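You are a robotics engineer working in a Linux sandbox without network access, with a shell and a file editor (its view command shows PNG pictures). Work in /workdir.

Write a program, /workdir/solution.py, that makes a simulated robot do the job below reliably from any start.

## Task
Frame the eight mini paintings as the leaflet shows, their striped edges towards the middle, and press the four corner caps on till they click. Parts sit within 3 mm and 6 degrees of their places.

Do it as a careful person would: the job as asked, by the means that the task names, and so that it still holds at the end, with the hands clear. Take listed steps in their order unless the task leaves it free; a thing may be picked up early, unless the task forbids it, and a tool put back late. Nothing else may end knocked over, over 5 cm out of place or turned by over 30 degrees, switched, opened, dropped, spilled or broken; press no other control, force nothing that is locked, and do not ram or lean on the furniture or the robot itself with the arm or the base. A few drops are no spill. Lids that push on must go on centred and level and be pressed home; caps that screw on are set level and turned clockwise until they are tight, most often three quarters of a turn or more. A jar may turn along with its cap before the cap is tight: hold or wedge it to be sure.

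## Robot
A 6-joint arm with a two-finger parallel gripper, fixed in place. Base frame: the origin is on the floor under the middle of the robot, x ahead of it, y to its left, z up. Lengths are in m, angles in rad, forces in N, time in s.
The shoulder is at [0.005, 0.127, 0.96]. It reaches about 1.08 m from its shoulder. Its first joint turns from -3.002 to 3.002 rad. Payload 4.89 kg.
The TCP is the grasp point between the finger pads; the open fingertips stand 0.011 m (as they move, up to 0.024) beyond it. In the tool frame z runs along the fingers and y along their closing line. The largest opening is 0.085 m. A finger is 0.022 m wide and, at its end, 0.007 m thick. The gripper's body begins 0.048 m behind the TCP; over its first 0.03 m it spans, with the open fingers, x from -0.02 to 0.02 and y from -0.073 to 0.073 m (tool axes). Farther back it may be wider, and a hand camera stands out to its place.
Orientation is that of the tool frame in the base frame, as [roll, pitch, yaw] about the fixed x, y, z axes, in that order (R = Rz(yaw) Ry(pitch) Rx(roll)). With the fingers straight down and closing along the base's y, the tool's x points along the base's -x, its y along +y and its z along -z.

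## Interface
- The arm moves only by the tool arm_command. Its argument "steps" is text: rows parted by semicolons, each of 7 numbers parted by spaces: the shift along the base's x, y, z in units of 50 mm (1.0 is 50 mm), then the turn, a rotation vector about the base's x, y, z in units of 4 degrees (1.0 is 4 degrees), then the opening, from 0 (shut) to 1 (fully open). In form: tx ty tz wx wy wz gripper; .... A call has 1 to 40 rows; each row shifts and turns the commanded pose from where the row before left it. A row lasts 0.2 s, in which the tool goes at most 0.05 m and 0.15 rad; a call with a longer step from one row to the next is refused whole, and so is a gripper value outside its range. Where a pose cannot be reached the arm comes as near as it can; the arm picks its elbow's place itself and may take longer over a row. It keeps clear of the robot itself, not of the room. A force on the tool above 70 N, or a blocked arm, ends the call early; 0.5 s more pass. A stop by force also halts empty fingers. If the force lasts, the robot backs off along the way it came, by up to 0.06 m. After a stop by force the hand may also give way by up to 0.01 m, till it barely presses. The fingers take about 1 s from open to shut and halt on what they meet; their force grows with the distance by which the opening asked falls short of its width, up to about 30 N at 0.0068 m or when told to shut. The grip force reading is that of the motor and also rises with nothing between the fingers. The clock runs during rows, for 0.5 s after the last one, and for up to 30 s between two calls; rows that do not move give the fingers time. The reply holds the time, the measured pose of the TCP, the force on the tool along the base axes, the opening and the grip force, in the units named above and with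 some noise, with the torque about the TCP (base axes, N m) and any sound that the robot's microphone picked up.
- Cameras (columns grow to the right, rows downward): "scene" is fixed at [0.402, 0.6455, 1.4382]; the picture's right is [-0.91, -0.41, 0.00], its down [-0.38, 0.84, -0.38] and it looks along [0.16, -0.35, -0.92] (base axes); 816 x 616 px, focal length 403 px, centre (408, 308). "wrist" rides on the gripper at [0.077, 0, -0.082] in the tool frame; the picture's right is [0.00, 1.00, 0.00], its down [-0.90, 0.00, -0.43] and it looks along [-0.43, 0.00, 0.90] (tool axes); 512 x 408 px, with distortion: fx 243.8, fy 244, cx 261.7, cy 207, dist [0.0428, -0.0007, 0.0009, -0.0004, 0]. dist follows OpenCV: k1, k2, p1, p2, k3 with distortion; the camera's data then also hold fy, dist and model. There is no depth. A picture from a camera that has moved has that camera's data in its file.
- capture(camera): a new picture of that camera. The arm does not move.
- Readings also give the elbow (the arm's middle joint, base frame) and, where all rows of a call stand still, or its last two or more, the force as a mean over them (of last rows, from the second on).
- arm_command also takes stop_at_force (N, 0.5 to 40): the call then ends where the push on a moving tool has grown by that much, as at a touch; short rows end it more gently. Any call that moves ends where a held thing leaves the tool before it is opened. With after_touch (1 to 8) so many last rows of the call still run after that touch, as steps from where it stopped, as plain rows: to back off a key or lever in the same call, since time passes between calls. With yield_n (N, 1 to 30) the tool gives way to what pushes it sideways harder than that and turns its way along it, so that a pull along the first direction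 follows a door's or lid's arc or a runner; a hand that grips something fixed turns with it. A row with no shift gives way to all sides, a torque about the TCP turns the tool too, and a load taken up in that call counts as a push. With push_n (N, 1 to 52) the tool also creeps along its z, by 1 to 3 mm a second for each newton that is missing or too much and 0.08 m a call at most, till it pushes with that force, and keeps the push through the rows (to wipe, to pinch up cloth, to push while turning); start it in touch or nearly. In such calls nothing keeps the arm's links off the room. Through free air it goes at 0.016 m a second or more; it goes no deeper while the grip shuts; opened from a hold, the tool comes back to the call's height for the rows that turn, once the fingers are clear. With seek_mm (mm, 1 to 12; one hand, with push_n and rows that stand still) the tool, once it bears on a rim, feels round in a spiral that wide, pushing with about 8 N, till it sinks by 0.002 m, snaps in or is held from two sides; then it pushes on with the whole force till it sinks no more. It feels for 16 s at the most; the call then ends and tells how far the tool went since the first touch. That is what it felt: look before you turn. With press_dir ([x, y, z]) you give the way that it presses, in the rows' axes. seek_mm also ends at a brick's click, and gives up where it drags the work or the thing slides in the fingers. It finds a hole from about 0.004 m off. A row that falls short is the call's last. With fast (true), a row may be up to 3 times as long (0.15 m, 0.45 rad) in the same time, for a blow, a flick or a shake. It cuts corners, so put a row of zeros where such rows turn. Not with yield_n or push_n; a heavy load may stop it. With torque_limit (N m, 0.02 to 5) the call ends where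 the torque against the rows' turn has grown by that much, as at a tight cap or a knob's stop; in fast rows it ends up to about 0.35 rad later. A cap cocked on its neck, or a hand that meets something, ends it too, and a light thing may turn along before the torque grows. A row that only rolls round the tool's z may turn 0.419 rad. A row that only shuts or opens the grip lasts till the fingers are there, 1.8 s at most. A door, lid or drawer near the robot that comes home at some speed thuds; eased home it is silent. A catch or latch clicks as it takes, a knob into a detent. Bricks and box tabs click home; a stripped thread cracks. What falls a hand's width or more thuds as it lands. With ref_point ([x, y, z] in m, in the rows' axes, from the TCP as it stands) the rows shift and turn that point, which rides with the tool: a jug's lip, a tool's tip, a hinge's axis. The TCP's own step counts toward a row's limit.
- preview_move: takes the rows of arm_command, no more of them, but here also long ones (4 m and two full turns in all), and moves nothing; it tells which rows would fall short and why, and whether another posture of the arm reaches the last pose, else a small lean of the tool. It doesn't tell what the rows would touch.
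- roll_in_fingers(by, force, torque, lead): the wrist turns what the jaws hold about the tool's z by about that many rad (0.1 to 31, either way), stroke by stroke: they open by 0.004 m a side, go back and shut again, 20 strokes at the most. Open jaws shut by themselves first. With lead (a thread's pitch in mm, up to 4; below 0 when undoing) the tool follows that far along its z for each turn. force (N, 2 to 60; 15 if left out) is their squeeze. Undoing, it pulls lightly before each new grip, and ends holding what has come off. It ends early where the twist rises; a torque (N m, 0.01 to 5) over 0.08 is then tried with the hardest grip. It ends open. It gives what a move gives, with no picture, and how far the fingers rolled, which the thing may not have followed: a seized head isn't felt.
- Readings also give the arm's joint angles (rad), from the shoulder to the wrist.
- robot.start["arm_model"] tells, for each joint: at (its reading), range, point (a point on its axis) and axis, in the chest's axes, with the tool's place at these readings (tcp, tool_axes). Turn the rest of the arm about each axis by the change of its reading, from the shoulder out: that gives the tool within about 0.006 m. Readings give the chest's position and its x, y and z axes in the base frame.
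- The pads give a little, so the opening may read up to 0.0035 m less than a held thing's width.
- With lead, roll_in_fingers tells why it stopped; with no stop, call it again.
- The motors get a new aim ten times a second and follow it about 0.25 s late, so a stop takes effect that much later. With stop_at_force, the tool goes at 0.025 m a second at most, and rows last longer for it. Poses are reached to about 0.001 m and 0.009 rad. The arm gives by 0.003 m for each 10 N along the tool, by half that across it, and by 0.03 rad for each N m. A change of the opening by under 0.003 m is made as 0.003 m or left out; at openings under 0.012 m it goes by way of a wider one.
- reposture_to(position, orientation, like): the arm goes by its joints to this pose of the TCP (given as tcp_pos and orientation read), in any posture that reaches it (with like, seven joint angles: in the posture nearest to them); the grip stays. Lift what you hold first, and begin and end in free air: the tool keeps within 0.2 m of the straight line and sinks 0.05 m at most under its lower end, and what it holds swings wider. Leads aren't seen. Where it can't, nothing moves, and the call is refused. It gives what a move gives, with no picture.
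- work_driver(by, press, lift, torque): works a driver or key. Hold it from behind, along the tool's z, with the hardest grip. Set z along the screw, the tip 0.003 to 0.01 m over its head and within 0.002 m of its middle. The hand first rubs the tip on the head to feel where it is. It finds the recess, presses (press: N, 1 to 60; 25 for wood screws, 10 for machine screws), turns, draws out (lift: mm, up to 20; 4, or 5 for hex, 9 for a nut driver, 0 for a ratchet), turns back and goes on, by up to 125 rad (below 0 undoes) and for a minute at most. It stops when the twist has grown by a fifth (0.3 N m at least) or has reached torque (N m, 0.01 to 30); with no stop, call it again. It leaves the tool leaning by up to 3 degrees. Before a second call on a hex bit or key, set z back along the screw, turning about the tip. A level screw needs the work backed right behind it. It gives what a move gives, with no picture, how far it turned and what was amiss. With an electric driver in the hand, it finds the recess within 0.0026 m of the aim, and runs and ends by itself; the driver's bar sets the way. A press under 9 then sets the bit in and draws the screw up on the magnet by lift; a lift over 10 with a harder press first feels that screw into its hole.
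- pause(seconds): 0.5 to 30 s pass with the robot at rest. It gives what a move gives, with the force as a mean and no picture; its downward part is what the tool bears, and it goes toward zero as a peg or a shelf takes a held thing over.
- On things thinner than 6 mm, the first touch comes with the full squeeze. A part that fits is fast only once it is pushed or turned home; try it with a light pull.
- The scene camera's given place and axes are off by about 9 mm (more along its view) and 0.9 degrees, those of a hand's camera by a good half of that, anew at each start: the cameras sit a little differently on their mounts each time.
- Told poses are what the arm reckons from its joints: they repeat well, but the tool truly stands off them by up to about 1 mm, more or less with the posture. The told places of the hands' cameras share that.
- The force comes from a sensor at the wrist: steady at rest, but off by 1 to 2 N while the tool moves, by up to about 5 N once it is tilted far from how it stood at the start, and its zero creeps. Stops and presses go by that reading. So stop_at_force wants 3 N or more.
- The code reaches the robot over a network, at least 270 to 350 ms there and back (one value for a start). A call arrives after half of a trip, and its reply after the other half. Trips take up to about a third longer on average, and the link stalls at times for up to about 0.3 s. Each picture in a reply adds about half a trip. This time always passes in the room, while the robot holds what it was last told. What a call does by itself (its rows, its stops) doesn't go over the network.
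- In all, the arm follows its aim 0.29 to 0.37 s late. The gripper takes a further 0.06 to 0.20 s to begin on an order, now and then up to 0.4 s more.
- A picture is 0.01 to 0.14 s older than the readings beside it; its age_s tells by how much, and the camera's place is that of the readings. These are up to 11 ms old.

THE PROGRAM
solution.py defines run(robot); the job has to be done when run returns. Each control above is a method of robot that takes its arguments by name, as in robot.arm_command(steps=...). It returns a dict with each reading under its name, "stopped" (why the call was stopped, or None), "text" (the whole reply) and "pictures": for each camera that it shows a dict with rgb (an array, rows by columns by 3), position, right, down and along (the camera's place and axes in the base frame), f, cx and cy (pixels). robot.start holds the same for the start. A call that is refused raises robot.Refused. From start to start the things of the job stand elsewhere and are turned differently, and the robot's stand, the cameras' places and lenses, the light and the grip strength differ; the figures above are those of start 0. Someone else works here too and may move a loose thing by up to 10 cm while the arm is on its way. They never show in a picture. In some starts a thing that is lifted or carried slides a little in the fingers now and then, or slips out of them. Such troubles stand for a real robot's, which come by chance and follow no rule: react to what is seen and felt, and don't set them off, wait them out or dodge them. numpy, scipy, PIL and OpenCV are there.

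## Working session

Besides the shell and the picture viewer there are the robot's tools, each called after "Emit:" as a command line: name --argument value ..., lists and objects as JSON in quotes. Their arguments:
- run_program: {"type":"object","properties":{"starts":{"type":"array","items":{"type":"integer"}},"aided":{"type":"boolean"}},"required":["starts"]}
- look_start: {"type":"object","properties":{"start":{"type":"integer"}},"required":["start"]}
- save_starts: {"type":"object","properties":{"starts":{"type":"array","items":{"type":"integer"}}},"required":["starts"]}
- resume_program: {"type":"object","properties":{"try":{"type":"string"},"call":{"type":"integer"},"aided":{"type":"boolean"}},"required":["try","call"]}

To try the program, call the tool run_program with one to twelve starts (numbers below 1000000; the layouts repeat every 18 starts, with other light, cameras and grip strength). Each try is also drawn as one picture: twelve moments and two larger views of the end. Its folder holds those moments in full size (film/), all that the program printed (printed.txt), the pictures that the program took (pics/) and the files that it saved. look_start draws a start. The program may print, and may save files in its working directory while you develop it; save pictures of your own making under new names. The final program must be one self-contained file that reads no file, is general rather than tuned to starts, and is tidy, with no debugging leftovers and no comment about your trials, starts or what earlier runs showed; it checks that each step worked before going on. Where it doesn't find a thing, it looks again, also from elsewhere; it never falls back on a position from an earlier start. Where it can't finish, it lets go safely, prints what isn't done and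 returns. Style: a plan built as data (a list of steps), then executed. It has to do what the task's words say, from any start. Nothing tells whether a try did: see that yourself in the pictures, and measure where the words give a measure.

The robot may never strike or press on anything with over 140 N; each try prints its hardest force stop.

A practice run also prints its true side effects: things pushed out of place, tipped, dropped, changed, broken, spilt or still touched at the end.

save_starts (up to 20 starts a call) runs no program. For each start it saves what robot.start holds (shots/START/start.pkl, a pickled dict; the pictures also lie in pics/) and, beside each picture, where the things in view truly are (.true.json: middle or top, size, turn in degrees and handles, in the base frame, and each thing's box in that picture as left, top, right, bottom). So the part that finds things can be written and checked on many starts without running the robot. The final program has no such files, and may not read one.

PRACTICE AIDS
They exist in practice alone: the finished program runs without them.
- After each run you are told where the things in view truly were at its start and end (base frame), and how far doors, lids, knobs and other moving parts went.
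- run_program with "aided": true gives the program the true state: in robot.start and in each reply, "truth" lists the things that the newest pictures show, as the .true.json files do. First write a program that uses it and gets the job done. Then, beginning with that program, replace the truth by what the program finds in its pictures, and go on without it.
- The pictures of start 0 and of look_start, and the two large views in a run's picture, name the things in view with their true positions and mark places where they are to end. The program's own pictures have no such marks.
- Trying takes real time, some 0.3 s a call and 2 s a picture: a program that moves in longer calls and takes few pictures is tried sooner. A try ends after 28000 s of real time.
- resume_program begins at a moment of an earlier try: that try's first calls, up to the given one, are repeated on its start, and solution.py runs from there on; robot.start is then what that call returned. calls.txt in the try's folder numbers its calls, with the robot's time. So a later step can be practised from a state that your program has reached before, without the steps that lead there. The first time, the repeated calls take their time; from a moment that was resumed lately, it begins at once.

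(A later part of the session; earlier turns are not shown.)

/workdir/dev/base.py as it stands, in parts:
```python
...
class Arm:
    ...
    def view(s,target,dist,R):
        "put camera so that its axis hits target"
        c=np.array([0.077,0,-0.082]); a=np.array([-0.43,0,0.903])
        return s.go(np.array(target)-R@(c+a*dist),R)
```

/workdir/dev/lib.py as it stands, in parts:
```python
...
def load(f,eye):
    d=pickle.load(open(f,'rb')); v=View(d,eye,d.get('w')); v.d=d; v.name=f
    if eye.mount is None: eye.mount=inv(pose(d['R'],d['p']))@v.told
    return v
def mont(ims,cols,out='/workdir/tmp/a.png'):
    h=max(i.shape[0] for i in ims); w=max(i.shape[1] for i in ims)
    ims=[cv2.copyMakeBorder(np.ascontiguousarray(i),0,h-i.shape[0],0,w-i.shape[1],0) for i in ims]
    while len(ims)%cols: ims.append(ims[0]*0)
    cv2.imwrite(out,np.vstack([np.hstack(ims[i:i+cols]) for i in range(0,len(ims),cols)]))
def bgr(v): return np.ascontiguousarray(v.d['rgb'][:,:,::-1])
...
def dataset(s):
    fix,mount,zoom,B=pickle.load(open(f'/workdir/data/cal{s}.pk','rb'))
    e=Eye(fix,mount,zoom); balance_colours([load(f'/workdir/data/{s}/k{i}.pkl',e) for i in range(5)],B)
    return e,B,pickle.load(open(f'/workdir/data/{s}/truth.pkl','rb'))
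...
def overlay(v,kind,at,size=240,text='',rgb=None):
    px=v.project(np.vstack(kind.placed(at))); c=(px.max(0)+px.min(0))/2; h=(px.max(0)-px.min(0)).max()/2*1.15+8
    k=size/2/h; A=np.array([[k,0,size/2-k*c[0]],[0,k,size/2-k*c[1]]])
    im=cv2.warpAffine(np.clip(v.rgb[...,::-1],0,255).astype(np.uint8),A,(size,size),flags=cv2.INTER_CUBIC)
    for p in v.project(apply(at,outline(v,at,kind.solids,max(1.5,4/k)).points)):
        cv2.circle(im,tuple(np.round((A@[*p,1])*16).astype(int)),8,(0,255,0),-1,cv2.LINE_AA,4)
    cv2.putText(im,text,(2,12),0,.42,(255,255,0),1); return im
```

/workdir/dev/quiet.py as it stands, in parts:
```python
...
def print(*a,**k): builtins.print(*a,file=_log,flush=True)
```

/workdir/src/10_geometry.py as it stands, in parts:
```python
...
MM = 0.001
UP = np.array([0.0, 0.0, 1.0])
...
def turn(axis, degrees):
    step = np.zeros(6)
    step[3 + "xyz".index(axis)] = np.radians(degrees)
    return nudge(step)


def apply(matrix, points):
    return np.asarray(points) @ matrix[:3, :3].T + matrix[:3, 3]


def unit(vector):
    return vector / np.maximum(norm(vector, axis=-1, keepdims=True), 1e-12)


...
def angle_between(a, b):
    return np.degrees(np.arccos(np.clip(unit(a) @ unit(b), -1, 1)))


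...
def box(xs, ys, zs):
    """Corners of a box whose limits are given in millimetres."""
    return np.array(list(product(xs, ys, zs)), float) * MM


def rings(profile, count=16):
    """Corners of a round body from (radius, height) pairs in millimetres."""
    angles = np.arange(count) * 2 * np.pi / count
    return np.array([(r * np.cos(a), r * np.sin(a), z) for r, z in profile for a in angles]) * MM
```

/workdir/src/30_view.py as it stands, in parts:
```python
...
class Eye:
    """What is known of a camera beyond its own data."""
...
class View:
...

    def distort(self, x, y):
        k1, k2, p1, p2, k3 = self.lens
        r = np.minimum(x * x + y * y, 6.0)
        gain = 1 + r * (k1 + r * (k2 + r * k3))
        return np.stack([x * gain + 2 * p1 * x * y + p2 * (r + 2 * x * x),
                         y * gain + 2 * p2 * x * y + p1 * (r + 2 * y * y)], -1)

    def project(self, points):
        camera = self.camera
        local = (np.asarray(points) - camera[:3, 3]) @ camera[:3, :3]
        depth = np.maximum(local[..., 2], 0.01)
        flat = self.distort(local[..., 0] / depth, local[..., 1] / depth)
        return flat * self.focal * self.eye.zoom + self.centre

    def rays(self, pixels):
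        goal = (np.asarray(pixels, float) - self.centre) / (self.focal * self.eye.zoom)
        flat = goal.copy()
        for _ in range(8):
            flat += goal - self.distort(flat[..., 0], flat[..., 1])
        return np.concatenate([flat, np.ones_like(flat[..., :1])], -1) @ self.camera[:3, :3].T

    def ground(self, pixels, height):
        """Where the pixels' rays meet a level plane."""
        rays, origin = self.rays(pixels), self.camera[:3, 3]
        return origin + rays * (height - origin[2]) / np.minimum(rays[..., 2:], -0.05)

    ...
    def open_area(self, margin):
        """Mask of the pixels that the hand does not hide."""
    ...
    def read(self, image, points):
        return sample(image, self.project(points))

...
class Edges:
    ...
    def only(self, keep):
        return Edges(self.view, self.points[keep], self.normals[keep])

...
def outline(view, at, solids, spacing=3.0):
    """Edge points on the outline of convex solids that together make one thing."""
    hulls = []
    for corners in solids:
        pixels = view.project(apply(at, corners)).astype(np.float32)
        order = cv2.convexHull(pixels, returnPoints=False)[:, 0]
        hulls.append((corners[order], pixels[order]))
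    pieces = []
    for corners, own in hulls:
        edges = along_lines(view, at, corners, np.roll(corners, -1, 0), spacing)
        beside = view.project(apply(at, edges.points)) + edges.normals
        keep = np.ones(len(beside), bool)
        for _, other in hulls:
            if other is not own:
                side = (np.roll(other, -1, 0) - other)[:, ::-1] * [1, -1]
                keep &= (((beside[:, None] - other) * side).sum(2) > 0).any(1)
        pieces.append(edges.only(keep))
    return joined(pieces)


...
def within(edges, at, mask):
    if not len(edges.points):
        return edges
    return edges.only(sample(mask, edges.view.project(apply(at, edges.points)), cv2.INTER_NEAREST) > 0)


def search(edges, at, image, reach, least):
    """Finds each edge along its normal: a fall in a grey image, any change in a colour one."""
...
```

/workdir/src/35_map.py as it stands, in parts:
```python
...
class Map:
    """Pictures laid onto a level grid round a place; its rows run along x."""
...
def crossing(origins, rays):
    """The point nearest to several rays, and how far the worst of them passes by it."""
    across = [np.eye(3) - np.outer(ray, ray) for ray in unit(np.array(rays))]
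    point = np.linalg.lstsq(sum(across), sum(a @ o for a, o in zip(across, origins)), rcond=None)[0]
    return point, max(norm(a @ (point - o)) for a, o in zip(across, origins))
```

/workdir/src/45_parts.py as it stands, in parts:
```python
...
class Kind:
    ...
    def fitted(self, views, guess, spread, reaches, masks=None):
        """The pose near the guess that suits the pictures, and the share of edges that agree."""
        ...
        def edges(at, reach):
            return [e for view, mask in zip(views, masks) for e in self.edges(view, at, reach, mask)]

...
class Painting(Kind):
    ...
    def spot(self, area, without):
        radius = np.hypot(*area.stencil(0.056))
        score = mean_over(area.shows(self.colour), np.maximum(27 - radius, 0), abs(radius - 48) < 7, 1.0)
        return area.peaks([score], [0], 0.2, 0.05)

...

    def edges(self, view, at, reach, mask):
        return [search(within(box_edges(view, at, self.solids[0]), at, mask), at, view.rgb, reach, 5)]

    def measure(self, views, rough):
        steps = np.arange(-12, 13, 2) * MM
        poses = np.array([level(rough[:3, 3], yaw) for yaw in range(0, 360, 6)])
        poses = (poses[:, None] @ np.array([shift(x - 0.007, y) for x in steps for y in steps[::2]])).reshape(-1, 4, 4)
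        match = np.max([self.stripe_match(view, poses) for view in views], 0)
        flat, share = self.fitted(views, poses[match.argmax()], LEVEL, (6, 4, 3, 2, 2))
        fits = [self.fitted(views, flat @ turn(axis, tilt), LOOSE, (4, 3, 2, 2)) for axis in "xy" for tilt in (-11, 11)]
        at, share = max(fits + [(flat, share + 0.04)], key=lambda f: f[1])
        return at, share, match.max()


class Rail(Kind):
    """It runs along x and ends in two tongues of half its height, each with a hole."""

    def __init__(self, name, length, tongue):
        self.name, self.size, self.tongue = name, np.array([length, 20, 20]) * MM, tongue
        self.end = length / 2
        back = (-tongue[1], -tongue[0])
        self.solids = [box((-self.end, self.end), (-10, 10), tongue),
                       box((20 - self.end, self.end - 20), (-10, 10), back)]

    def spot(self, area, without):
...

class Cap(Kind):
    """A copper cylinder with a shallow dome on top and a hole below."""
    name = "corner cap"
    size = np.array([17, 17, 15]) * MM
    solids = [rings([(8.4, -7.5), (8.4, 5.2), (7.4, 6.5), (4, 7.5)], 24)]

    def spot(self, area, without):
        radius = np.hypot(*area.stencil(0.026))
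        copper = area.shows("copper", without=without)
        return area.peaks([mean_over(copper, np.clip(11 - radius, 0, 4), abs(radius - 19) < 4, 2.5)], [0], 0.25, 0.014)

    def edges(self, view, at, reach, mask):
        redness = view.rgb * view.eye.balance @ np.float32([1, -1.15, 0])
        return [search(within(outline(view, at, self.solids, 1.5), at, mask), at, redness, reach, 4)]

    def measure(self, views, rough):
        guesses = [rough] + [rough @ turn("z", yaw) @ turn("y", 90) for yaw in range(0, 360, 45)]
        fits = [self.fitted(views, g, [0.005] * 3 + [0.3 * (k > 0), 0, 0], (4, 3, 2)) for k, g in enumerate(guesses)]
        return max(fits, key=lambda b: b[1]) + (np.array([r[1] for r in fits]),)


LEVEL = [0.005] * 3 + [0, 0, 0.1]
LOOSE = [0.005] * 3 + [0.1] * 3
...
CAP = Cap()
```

View /workdir/tmp/b.png

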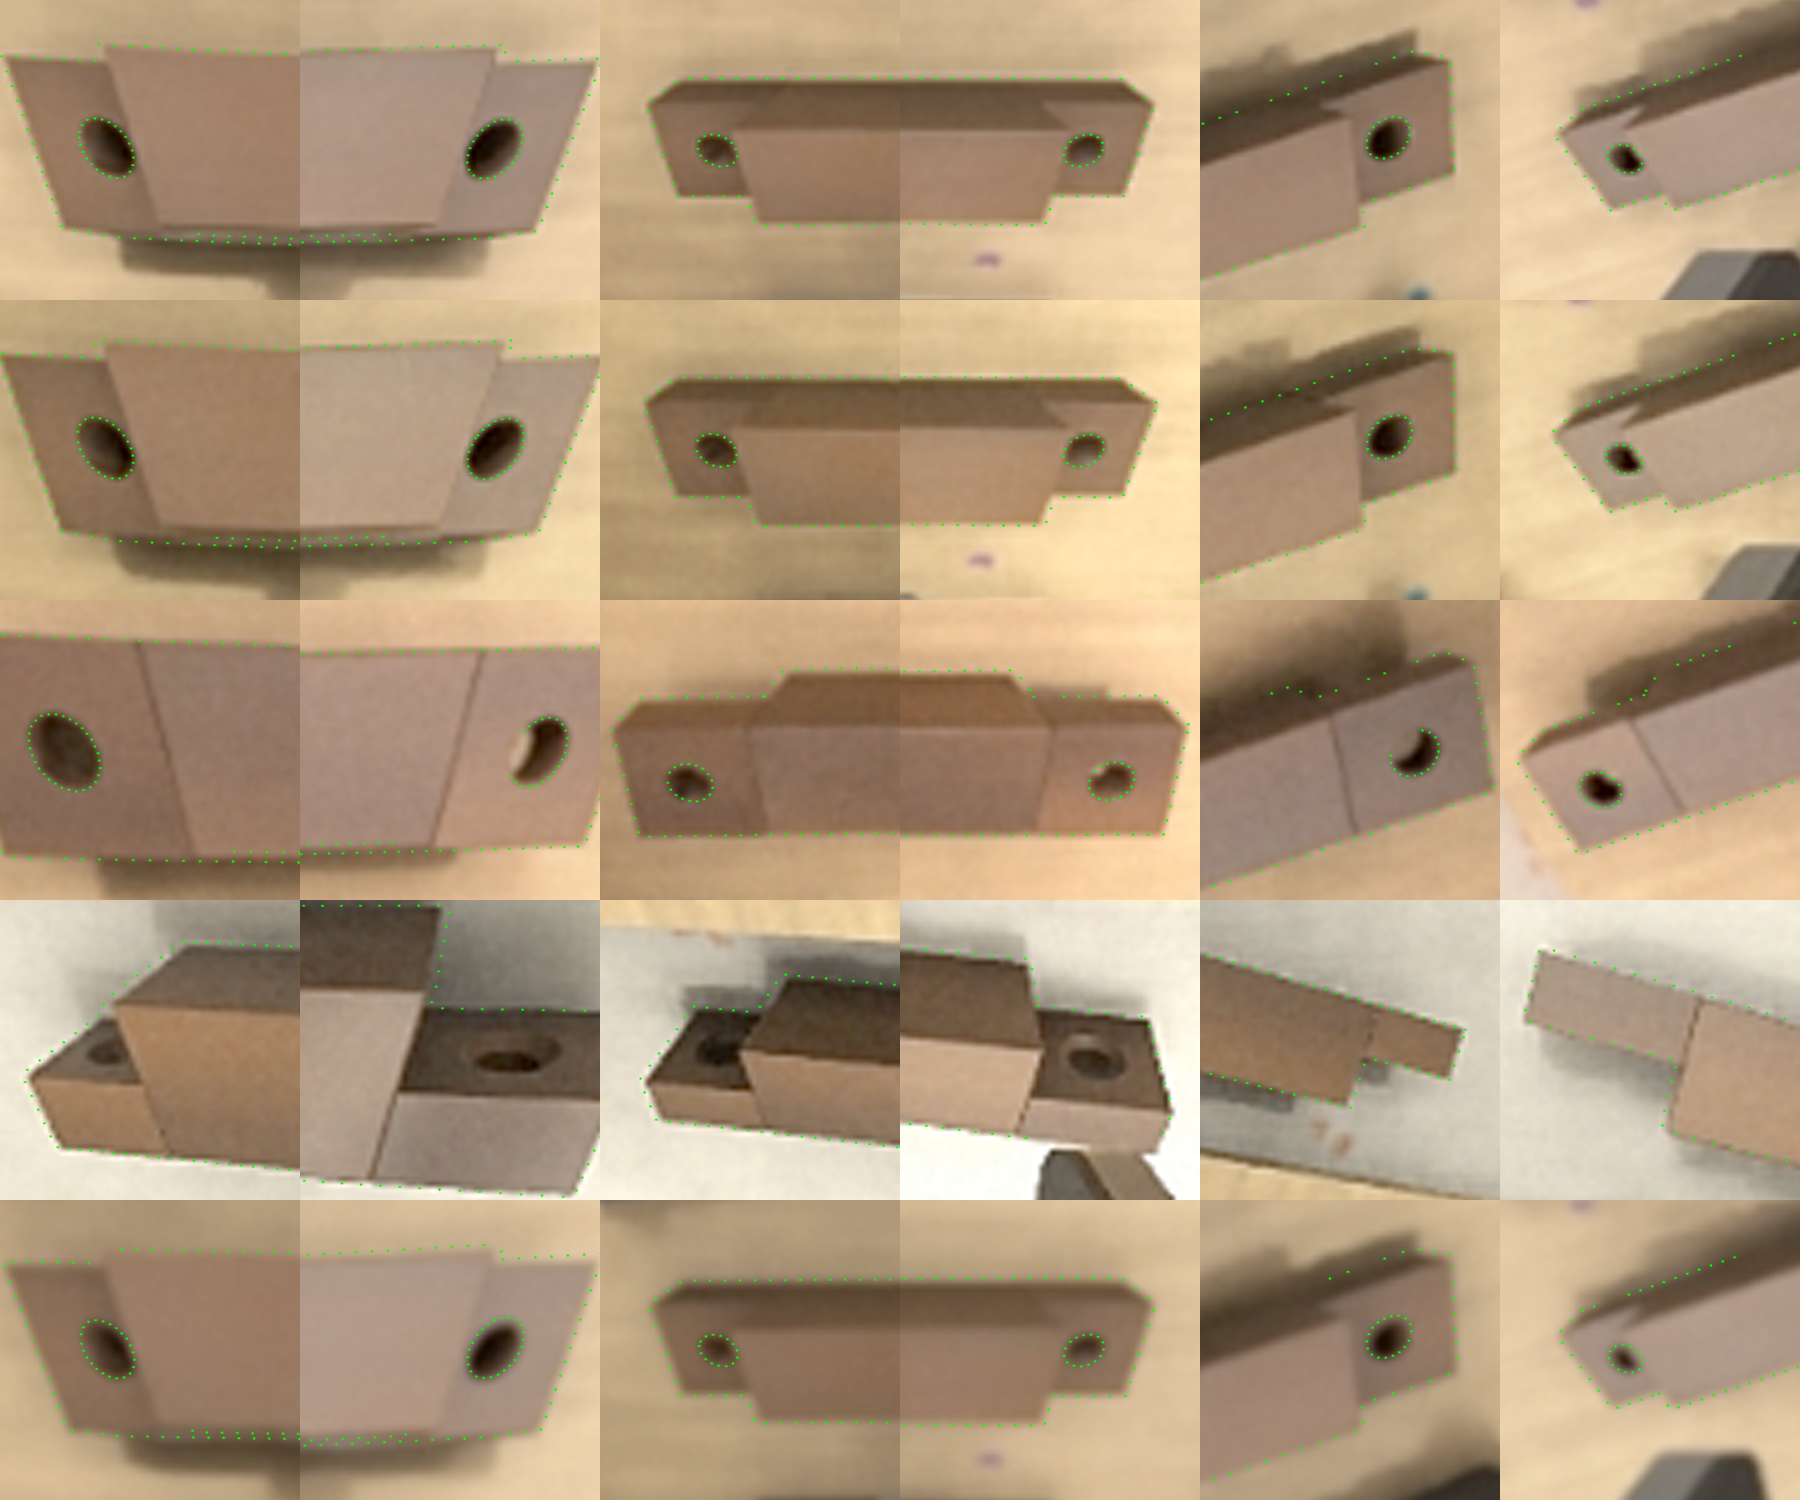

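```bash
cd /workdir && python3 - <<'E'
p='/workdir/src/30_view.py'; s=open(p).read()
s=s.replace('''    def project(self, points):
        camera = self.camera
        local = (np.asarray(points) - camera[:3, 3]) @ camera[:3, :3]
        depth = np.maximum(local[..., 2], 0.01)
        flat = self.distort(local[..., 0] / depth, local[..., 1] / depth)
        return flat * self.focal * self.eye.zoom + self.centre
''','''    def flatten(self, points):
        camera = self.camera
        local = (np.asarray(points) - camera[:3, 3]) @ camera[:3, :3]
        return local[..., :2] / np.maximum(local[..., 2:], 0.01)

    def project(self, points):
        return self.distort(self.flatten(points)) * self.focal * self.eye.zoom + self.centre
''')
s=s.replace('''    def distort(self, x, y):
        k1, k2, p1, p2, k3 = self.lens
''','''    def distort(self, flat):
        k1, k2, p1, p2, k3 = self.lens
        x, y = flat[..., 0], flat[..., 1]
''').replace("self.distort(flat[..., 0], flat[..., 1])","self.distort(flat)")
s=s.replace("pixels = view.project(apply(at, corners)).astype(np.float32)","pixels = (view.flatten(apply(at, corners)) * view.focal).astype(np.float32)")
s=s.replace("beside = view.project(apply(at, edges.points)) + edges.normals","beside = view.flatten(apply(at, edges.points)) * view.focal + edges.normals / 2")
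open(p,'w').write(s)
p='/workdir/src/45_parts.py'; s=open(p).read()
a=s.index("    def edges(self, view, at, reach, mask):\n        found = "); b=s.index("class Cap")
s=s[:a]+'''    def edges(self, view, at, reach, mask):
        """The long sides, then the ends and the holes."""
        rim = within(outline(view, at, self.solids, 2.0), at, mask)
        ends = abs(rim.points[:, 0]) > (self.end - 28) * MM
        sides = ~ends & (np.arange(len(ends)) % 6 == 0)
        found = [search(rim.only(keep), at, view.rgb, reach, 4) for keep in (sides, ends)]
        eye = apply(inv(at), view.camera[:3, 3])
        for side, (face, radius, outward) in product((1, -1), zip(self.tongue, (4.8, 3.3), (-1, 1))):
            hole = rings([(radius, face)]) + (side * (self.end - 10) * MM, 0, 0)
            if reach < 5 and outward * unit(eye - hole[0])[2] > 0.3:
                ring = within(outline(view, at, [hole], 1.0), at, mask)
                found.append(search(ring, at, -view.rgb[..., 0], reach, 3))
        return found

    def measure(self, views, rough):
        bars = [self.fitted(views, rough @ turn("x", roll), LOOSE, (8, 6, 5)) for roll in (0, -25, 25)]
        bar = max(bars, key=lambda b: b[1])[0]
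        rolls = [self.fitted(views, rough, LEVEL, (6, 4, 3, 2, 2))]
        rolls += [self.fitted(views, bar @ turn("x", roll), LOOSE, (5, 3, 2, 2)) for roll in (0, 90, 180, 270)]
        rolls[0] = rolls[0][0], rolls[0][1] + 0.03
        return max(rolls, key=lambda b: b[1]) + (np.array([r[1] for r in rolls]),)


'''+s[b:]
s=s.replace("box((20 - self.end, self.end - 20)","box((20.5 - self.end, self.end - 20.5)")
open(p,'w').write(s)
E
export OMP_NUM_THREADS=1; S="19 20 23 24 27 29 30 32 35"; sed -i 's/sh<0.75/sh<0.8/' tmp/t2.py; python3 tmp/t2.py tmp/b.png $S > tmp/b.txt &
cat > tmp/t3.py <<'E'
exec(open('/workdir/dev/lib.py').read())
ims=[]; E=[]
for s in map(int,sys.argv[2:]):
  e,B,T=dataset(s); t0=time.time(); n=0
  for j in range(13,len(T)):
    t=T[j]; kind=CAP
    vs=[load(f'/workdir/data/{s}/t{j}_{k}.pkl',e) for k in (0,1,2)]
    c=kind.spot(Map(vs,[*t['centre'][:2],0.753],(0.1,0.1)),[])
    if not c: print(s,j,'none'); continue
    c=min(c,key=lambda a:norm(a[:3,3]-t['centre']))
    at,sh,m=kind.measure(vs,c)
    d=(at[:3,3]-t['centre'])*1000; ti=angle_between(at[:3,2],UP)
    print(s,j,d,'tilt %.1f/%d share %.2f'%(ti,t['tilt'],sh),m)
    n+=t['tilt']==0
    if t['tilt'] or n==1: ims+=[overlay(v,kind,at,200,f'{s}/{j}') for v in vs]
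print(time.time()-t0)
mont(ims,9,sys.argv[1])
E
python3 tmp/t3.py tmp/a.png $S; wait; cat tmp/b.txt; python3 - <<'E'
exec(open('/workdir/dev/lib.py').read())
mont([bgr(load(f'/workdir/data/{s}/l{k}.pkl',Eye())) for s in (24,27) for k in (0,1,2,3)],4,'tmp/b.png')
E
```

```text
19 13 [-1.14  0.69  0.56] tilt 0.0/0 share 0.95 [0.95 0.54 0.53 0.6  0.61 0.53 0.53 0.61 0.57]
19 14 [-1.21  0.8   0.67] tilt 0.0/0 share 0.93 [0.93 0.55 0.53 0.61 0.57 0.55 0.53 0.64 0.57]
19 15 [-0.57  1.14  0.38] tilt 0.0/0 share 0.90 [0.9  0.54 0.59 0.62 0.53 0.54 0.54 0.62 0.52]
20 13 [0.83 0.66 0.12] tilt 0.0/0 share 0.94 [0.94 0.51 0.58 0.56 0.65 0.53 0.59 0.54 0.65]
20 14 [ 0.16 -0.24  0.07] tilt 0.0/0 share 0.92 [0.92 0.51 0.58 0.53 0.65 0.49 0.61 0.52 0.65]
20 15 [ 0.37 -0.21  2.77] tilt 0.0/180 share 0.91 [0.91 0.55 0.58 0.62 0.54 0.58 0.56 0.57 0.52]
23 13 [0.48 0.26 2.98] tilt 0.0/180 share 0.72 [0.72 0.45 0.46 0.39 0.52 0.42 0.5  0.38 0.5 ]
23 14 [0.18 0.2  0.42] tilt 0.0/0 share 0.89 [0.89 0.48 0.54 0.49 0.65 0.36 0.49 0.34 0.65]
23 15 [ 0.39 -0.07  0.39] tilt 0.0/0 share 0.88 [0.88 0.48 0.61 0.53 0.56 0.51 0.61 0.55 0.56]
24 13 [-0.31 -0.81 -0.11] tilt 90.0/88 share 0.88 [0.52 0.81 0.35 0.55 0.48 0.88 0.84 0.55 0.49]
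24 14 [-0.92 -0.07 -0.33] tilt 0.0/0 share 0.90 [0.9  0.64 0.5  0.59 0.49 0.6  0.54 0.56 0.49]
24 15 [-0.7   0.47  0.56] tilt 0.0/0 share 0.92 [0.92 0.55 0.56 0.66 0.53 0.57 0.57 0.66 0.48]
27 13 [ 0.43 -0.29  0.29] tilt 90.0/91 share 0.84 [0.53 0.72 0.73 0.49 0.54 0.84 0.84 0.43 0.57]
27 14 [0.29 0.3  0.27] tilt 0.0/0 share 0.93 [0.93 0.64 0.54 0.6  0.51 0.59 0.56 0.59 0.5 ]
27 15 [ 0.29 -0.23  0.46] tilt 0.0/0 share 0.87 [0.87 0.57 0.54 0.64 0.51 0.59 0.52 0.63 0.5 ]
29 13 [-0.11  0.04  0.66] tilt 0.0/0 share 0.95 [0.95 0.53 0.56 0.55 0.63 0.48 0.6  0.52 0.59]
29 14 [-0.17  0.03  0.34] tilt 0.0/0 share 0.93 [0.93 0.6  0.52 0.59 0.49 0.59 0.54 0.55 0.49]
29 15 [ 0.08 -0.04  0.44] tilt 0.0/0 share 0.86 [0.86 0.53 0.47 0.6  0.48 0.53 0.47 0.58 0.47]
30 13 [-1.11 -0.05  2.6 ] tilt 0.0/180 share 0.72 [0.72 0.46 0.45 0.42 0.49 0.44 0.48 0.4  0.51]
30 14 [-0.81  0.47 -0.16] tilt 0.0/0 share 0.90 [0.9  0.55 0.56 0.65 0.61 0.55 0.57 0.63 0.58]
30 15 [-0.1   0.02  0.13] tilt 0.0/0 share 0.89 [0.89 0.55 0.52 0.64 0.49 0.51 0.54 0.48 0.54]
32 13 [-0.62 -0.23  3.12] tilt 0.0/180 share 0.90 [0.9  0.51 0.51 0.47 0.57 0.48 0.55 0.53 0.57]
32 14 [-0.   -0.18  0.27] tilt 0.0/0 share 0.93 [0.93 0.6  0.49 0.57 0.51 0.57 0.54 0.56 0.51]
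32 15 [-0.07 -0.05  0.74] tilt 0.0/0 share 0.94 [0.94 0.54 0.56 0.64 0.53 0.55 0.56 0.62 0.51]
35 13 [0.5  0.06 0.95] tilt 90.0/90 share 0.83 [0.34 0.81 0.28 0.59 0.3  0.83 0.31 0.6  0.31]
35 14 [0.14 0.31 0.53] tilt 0.0/0 share 0.93 [0.93 0.48 0.55 0.51 0.63 0.47 0.56 0.5  0.61]
35 15 [ 0.76 -0.43  0.37] tilt 90.0/88 share 0.91 [0.52 0.78 0.34 0.5  0.28 0.91 0.33 0.5  0.29]
0.8090026378631592
19 12 [-0.37  0.8   0.18] yaw -0.3 tilt 26.8/28 share 0.86 [0.48 0.86 0.56 0.41 0.58]
20 12 [ 0.18  0.15 -0.05] yaw -0.5 tilt 6.5/7 share 0.87 [0.53 0.87 0.65 0.38 0.58]
29 10 [ 0.17 -0.6   0.16] yaw 0.3 tilt 89.5/90 share 0.85 [0.62 0.59 0.63 0.57 0.85]
32 12 [ 0.27 -0.21 -0.09] yaw 0.4 tilt 19.1/20 share 0.86 [0.53 0.86 0.67 0.43 0.62]
[ 0.09  0.05 -0.03  0.06  0.    0.92] [0.44 0.44 0.21 0.29 0.31 0.04] 2.728161334991455
```

View /workdir/tmp/a.png

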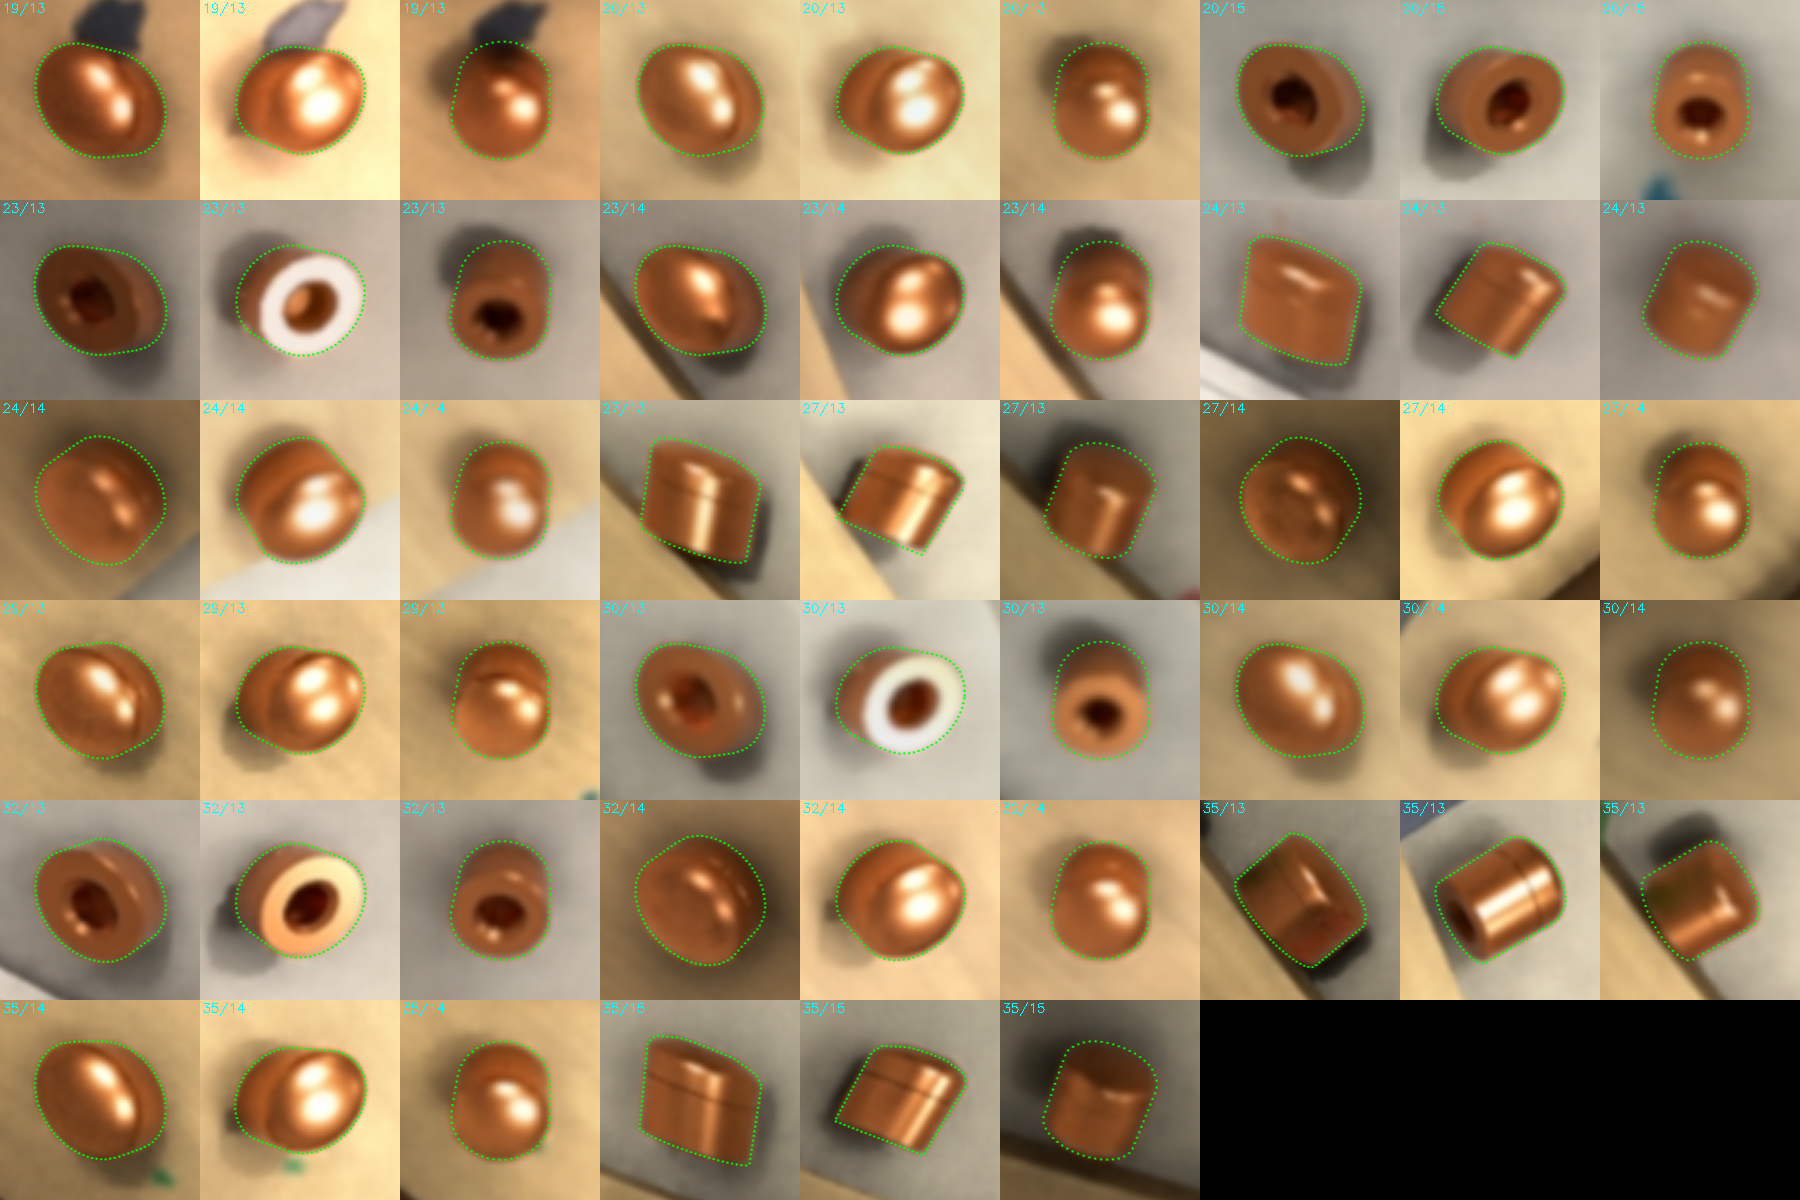

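View /workdir/tmp/b.png

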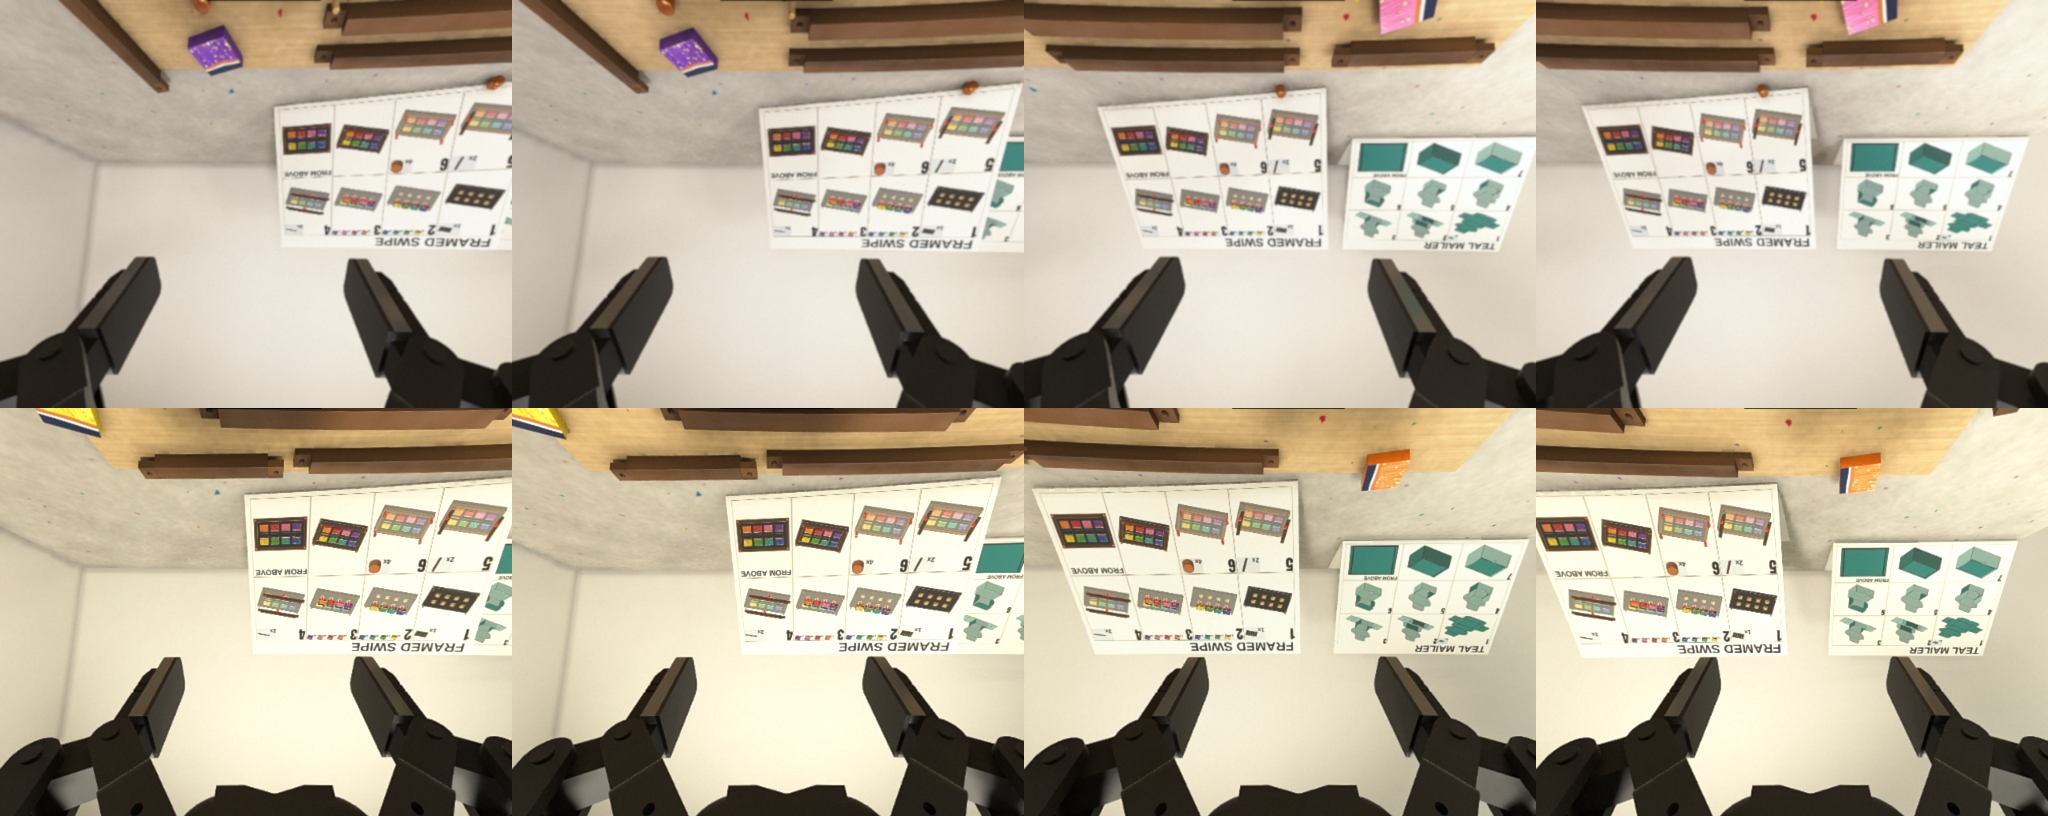

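```bash
cd /workdir && cat > tmp/t4.py <<'E'
exec(open('/workdir/dev/lib.py').read())
def stereo_points(left, right):
    greys = [view.rgb.mean(2).astype(np.uint8) for view in (left, right)]
    corners = cv2.goodFeaturesToTrack(greys[0], 500, 0.01, 5, mask=left.open_area(10))
    there = cv2.calcOpticalFlowPyrLK(*greys, corners, None, winSize=(13, 13), maxLevel=3)[0]
    pairs = zip(left.rays(corners[:, 0]), right.rays(there[:, 0]))
    found = [crossing([left.camera[:3, 3], right.camera[:3, 3]], rays) for rays in pairs]
    return np.array([point for point, gap in found if gap < 0.5 * MM]).reshape(-1, 3)
def stereo2(left, right):
    greys = [view.rgb.mean(2).astype(np.uint8) for view in (left, right)]
    corners = cv2.goodFeaturesToTrack(greys[0], 500, 0.01, 5, mask=left.open_area(10))[:,0]
    guess = right.project(left.camera[:3,3]+0.35*left.rays(corners)).astype(np.float32)
    there = cv2.calcOpticalFlowPyrLK(*greys, corners, guess, winSize=(13, 13), maxLevel=2, flags=cv2.OPTFLOW_USE_INITIAL_FLOW)[0]
    pairs = zip(left.rays(corners), right.rays(there))
    found = [crossing([left.camera[:3, 3], right.camera[:3, 3]], rays) for rays in pairs]
    return np.array([point for point, gap in found if gap < 0.5 * MM]).reshape(-1, 3)
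ims=[]
for s in (19,20,23,24,27,29,30,32,35):
    e,B,T=dataset(s); vs=[load(f'/workdir/data/{s}/l{k}.pkl',e) for k in range(4)]
    if s==24: print(vs[0].ground([[95,162],[0,124]],0.74)-B[:3,3],B[:3,3])
    if s==27: print(vs[0].ground([[75,158],[0,128]],0.74)-B[:3,3],B[:3,3])
    P=np.vstack([stereo2(*vs[:2]),stereo2(*vs[2:])])-B[:3,3]
    print(s,len(stereo_points(*vs[2:])),len(stereo2(*vs[2:])))
    im=np.zeros((300,640,3),np.uint8)
    for p in P:
        c=(255,255,255) if p[2]>0.04 else (0,160,0)
        cv2.circle(im,(int(220-p[1]*300),int(290-p[0]*300)),1,c); cv2.circle(im,(int(400+p[0]*300),int(200-p[2]*300)),1,c)
    ims.append(im)
mont(ims,3)
E
OMP_NUM_THREADS=1 python3 tmp/t4.py
```

```text
19 419 420
20 342 355
23 146 164
[[ 0.67 -0.74 -0.01]
 [ 0.42 -0.77 -0.01]] [0.46 0.35 0.75]
24 422 436
[[ 0.64 -0.78 -0.01]
 [ 0.45 -0.8  -0.01]] [0.69 0.32 0.75]
27 402 413
29 425 437
30 407 413
32 412 429
35 325 335
```

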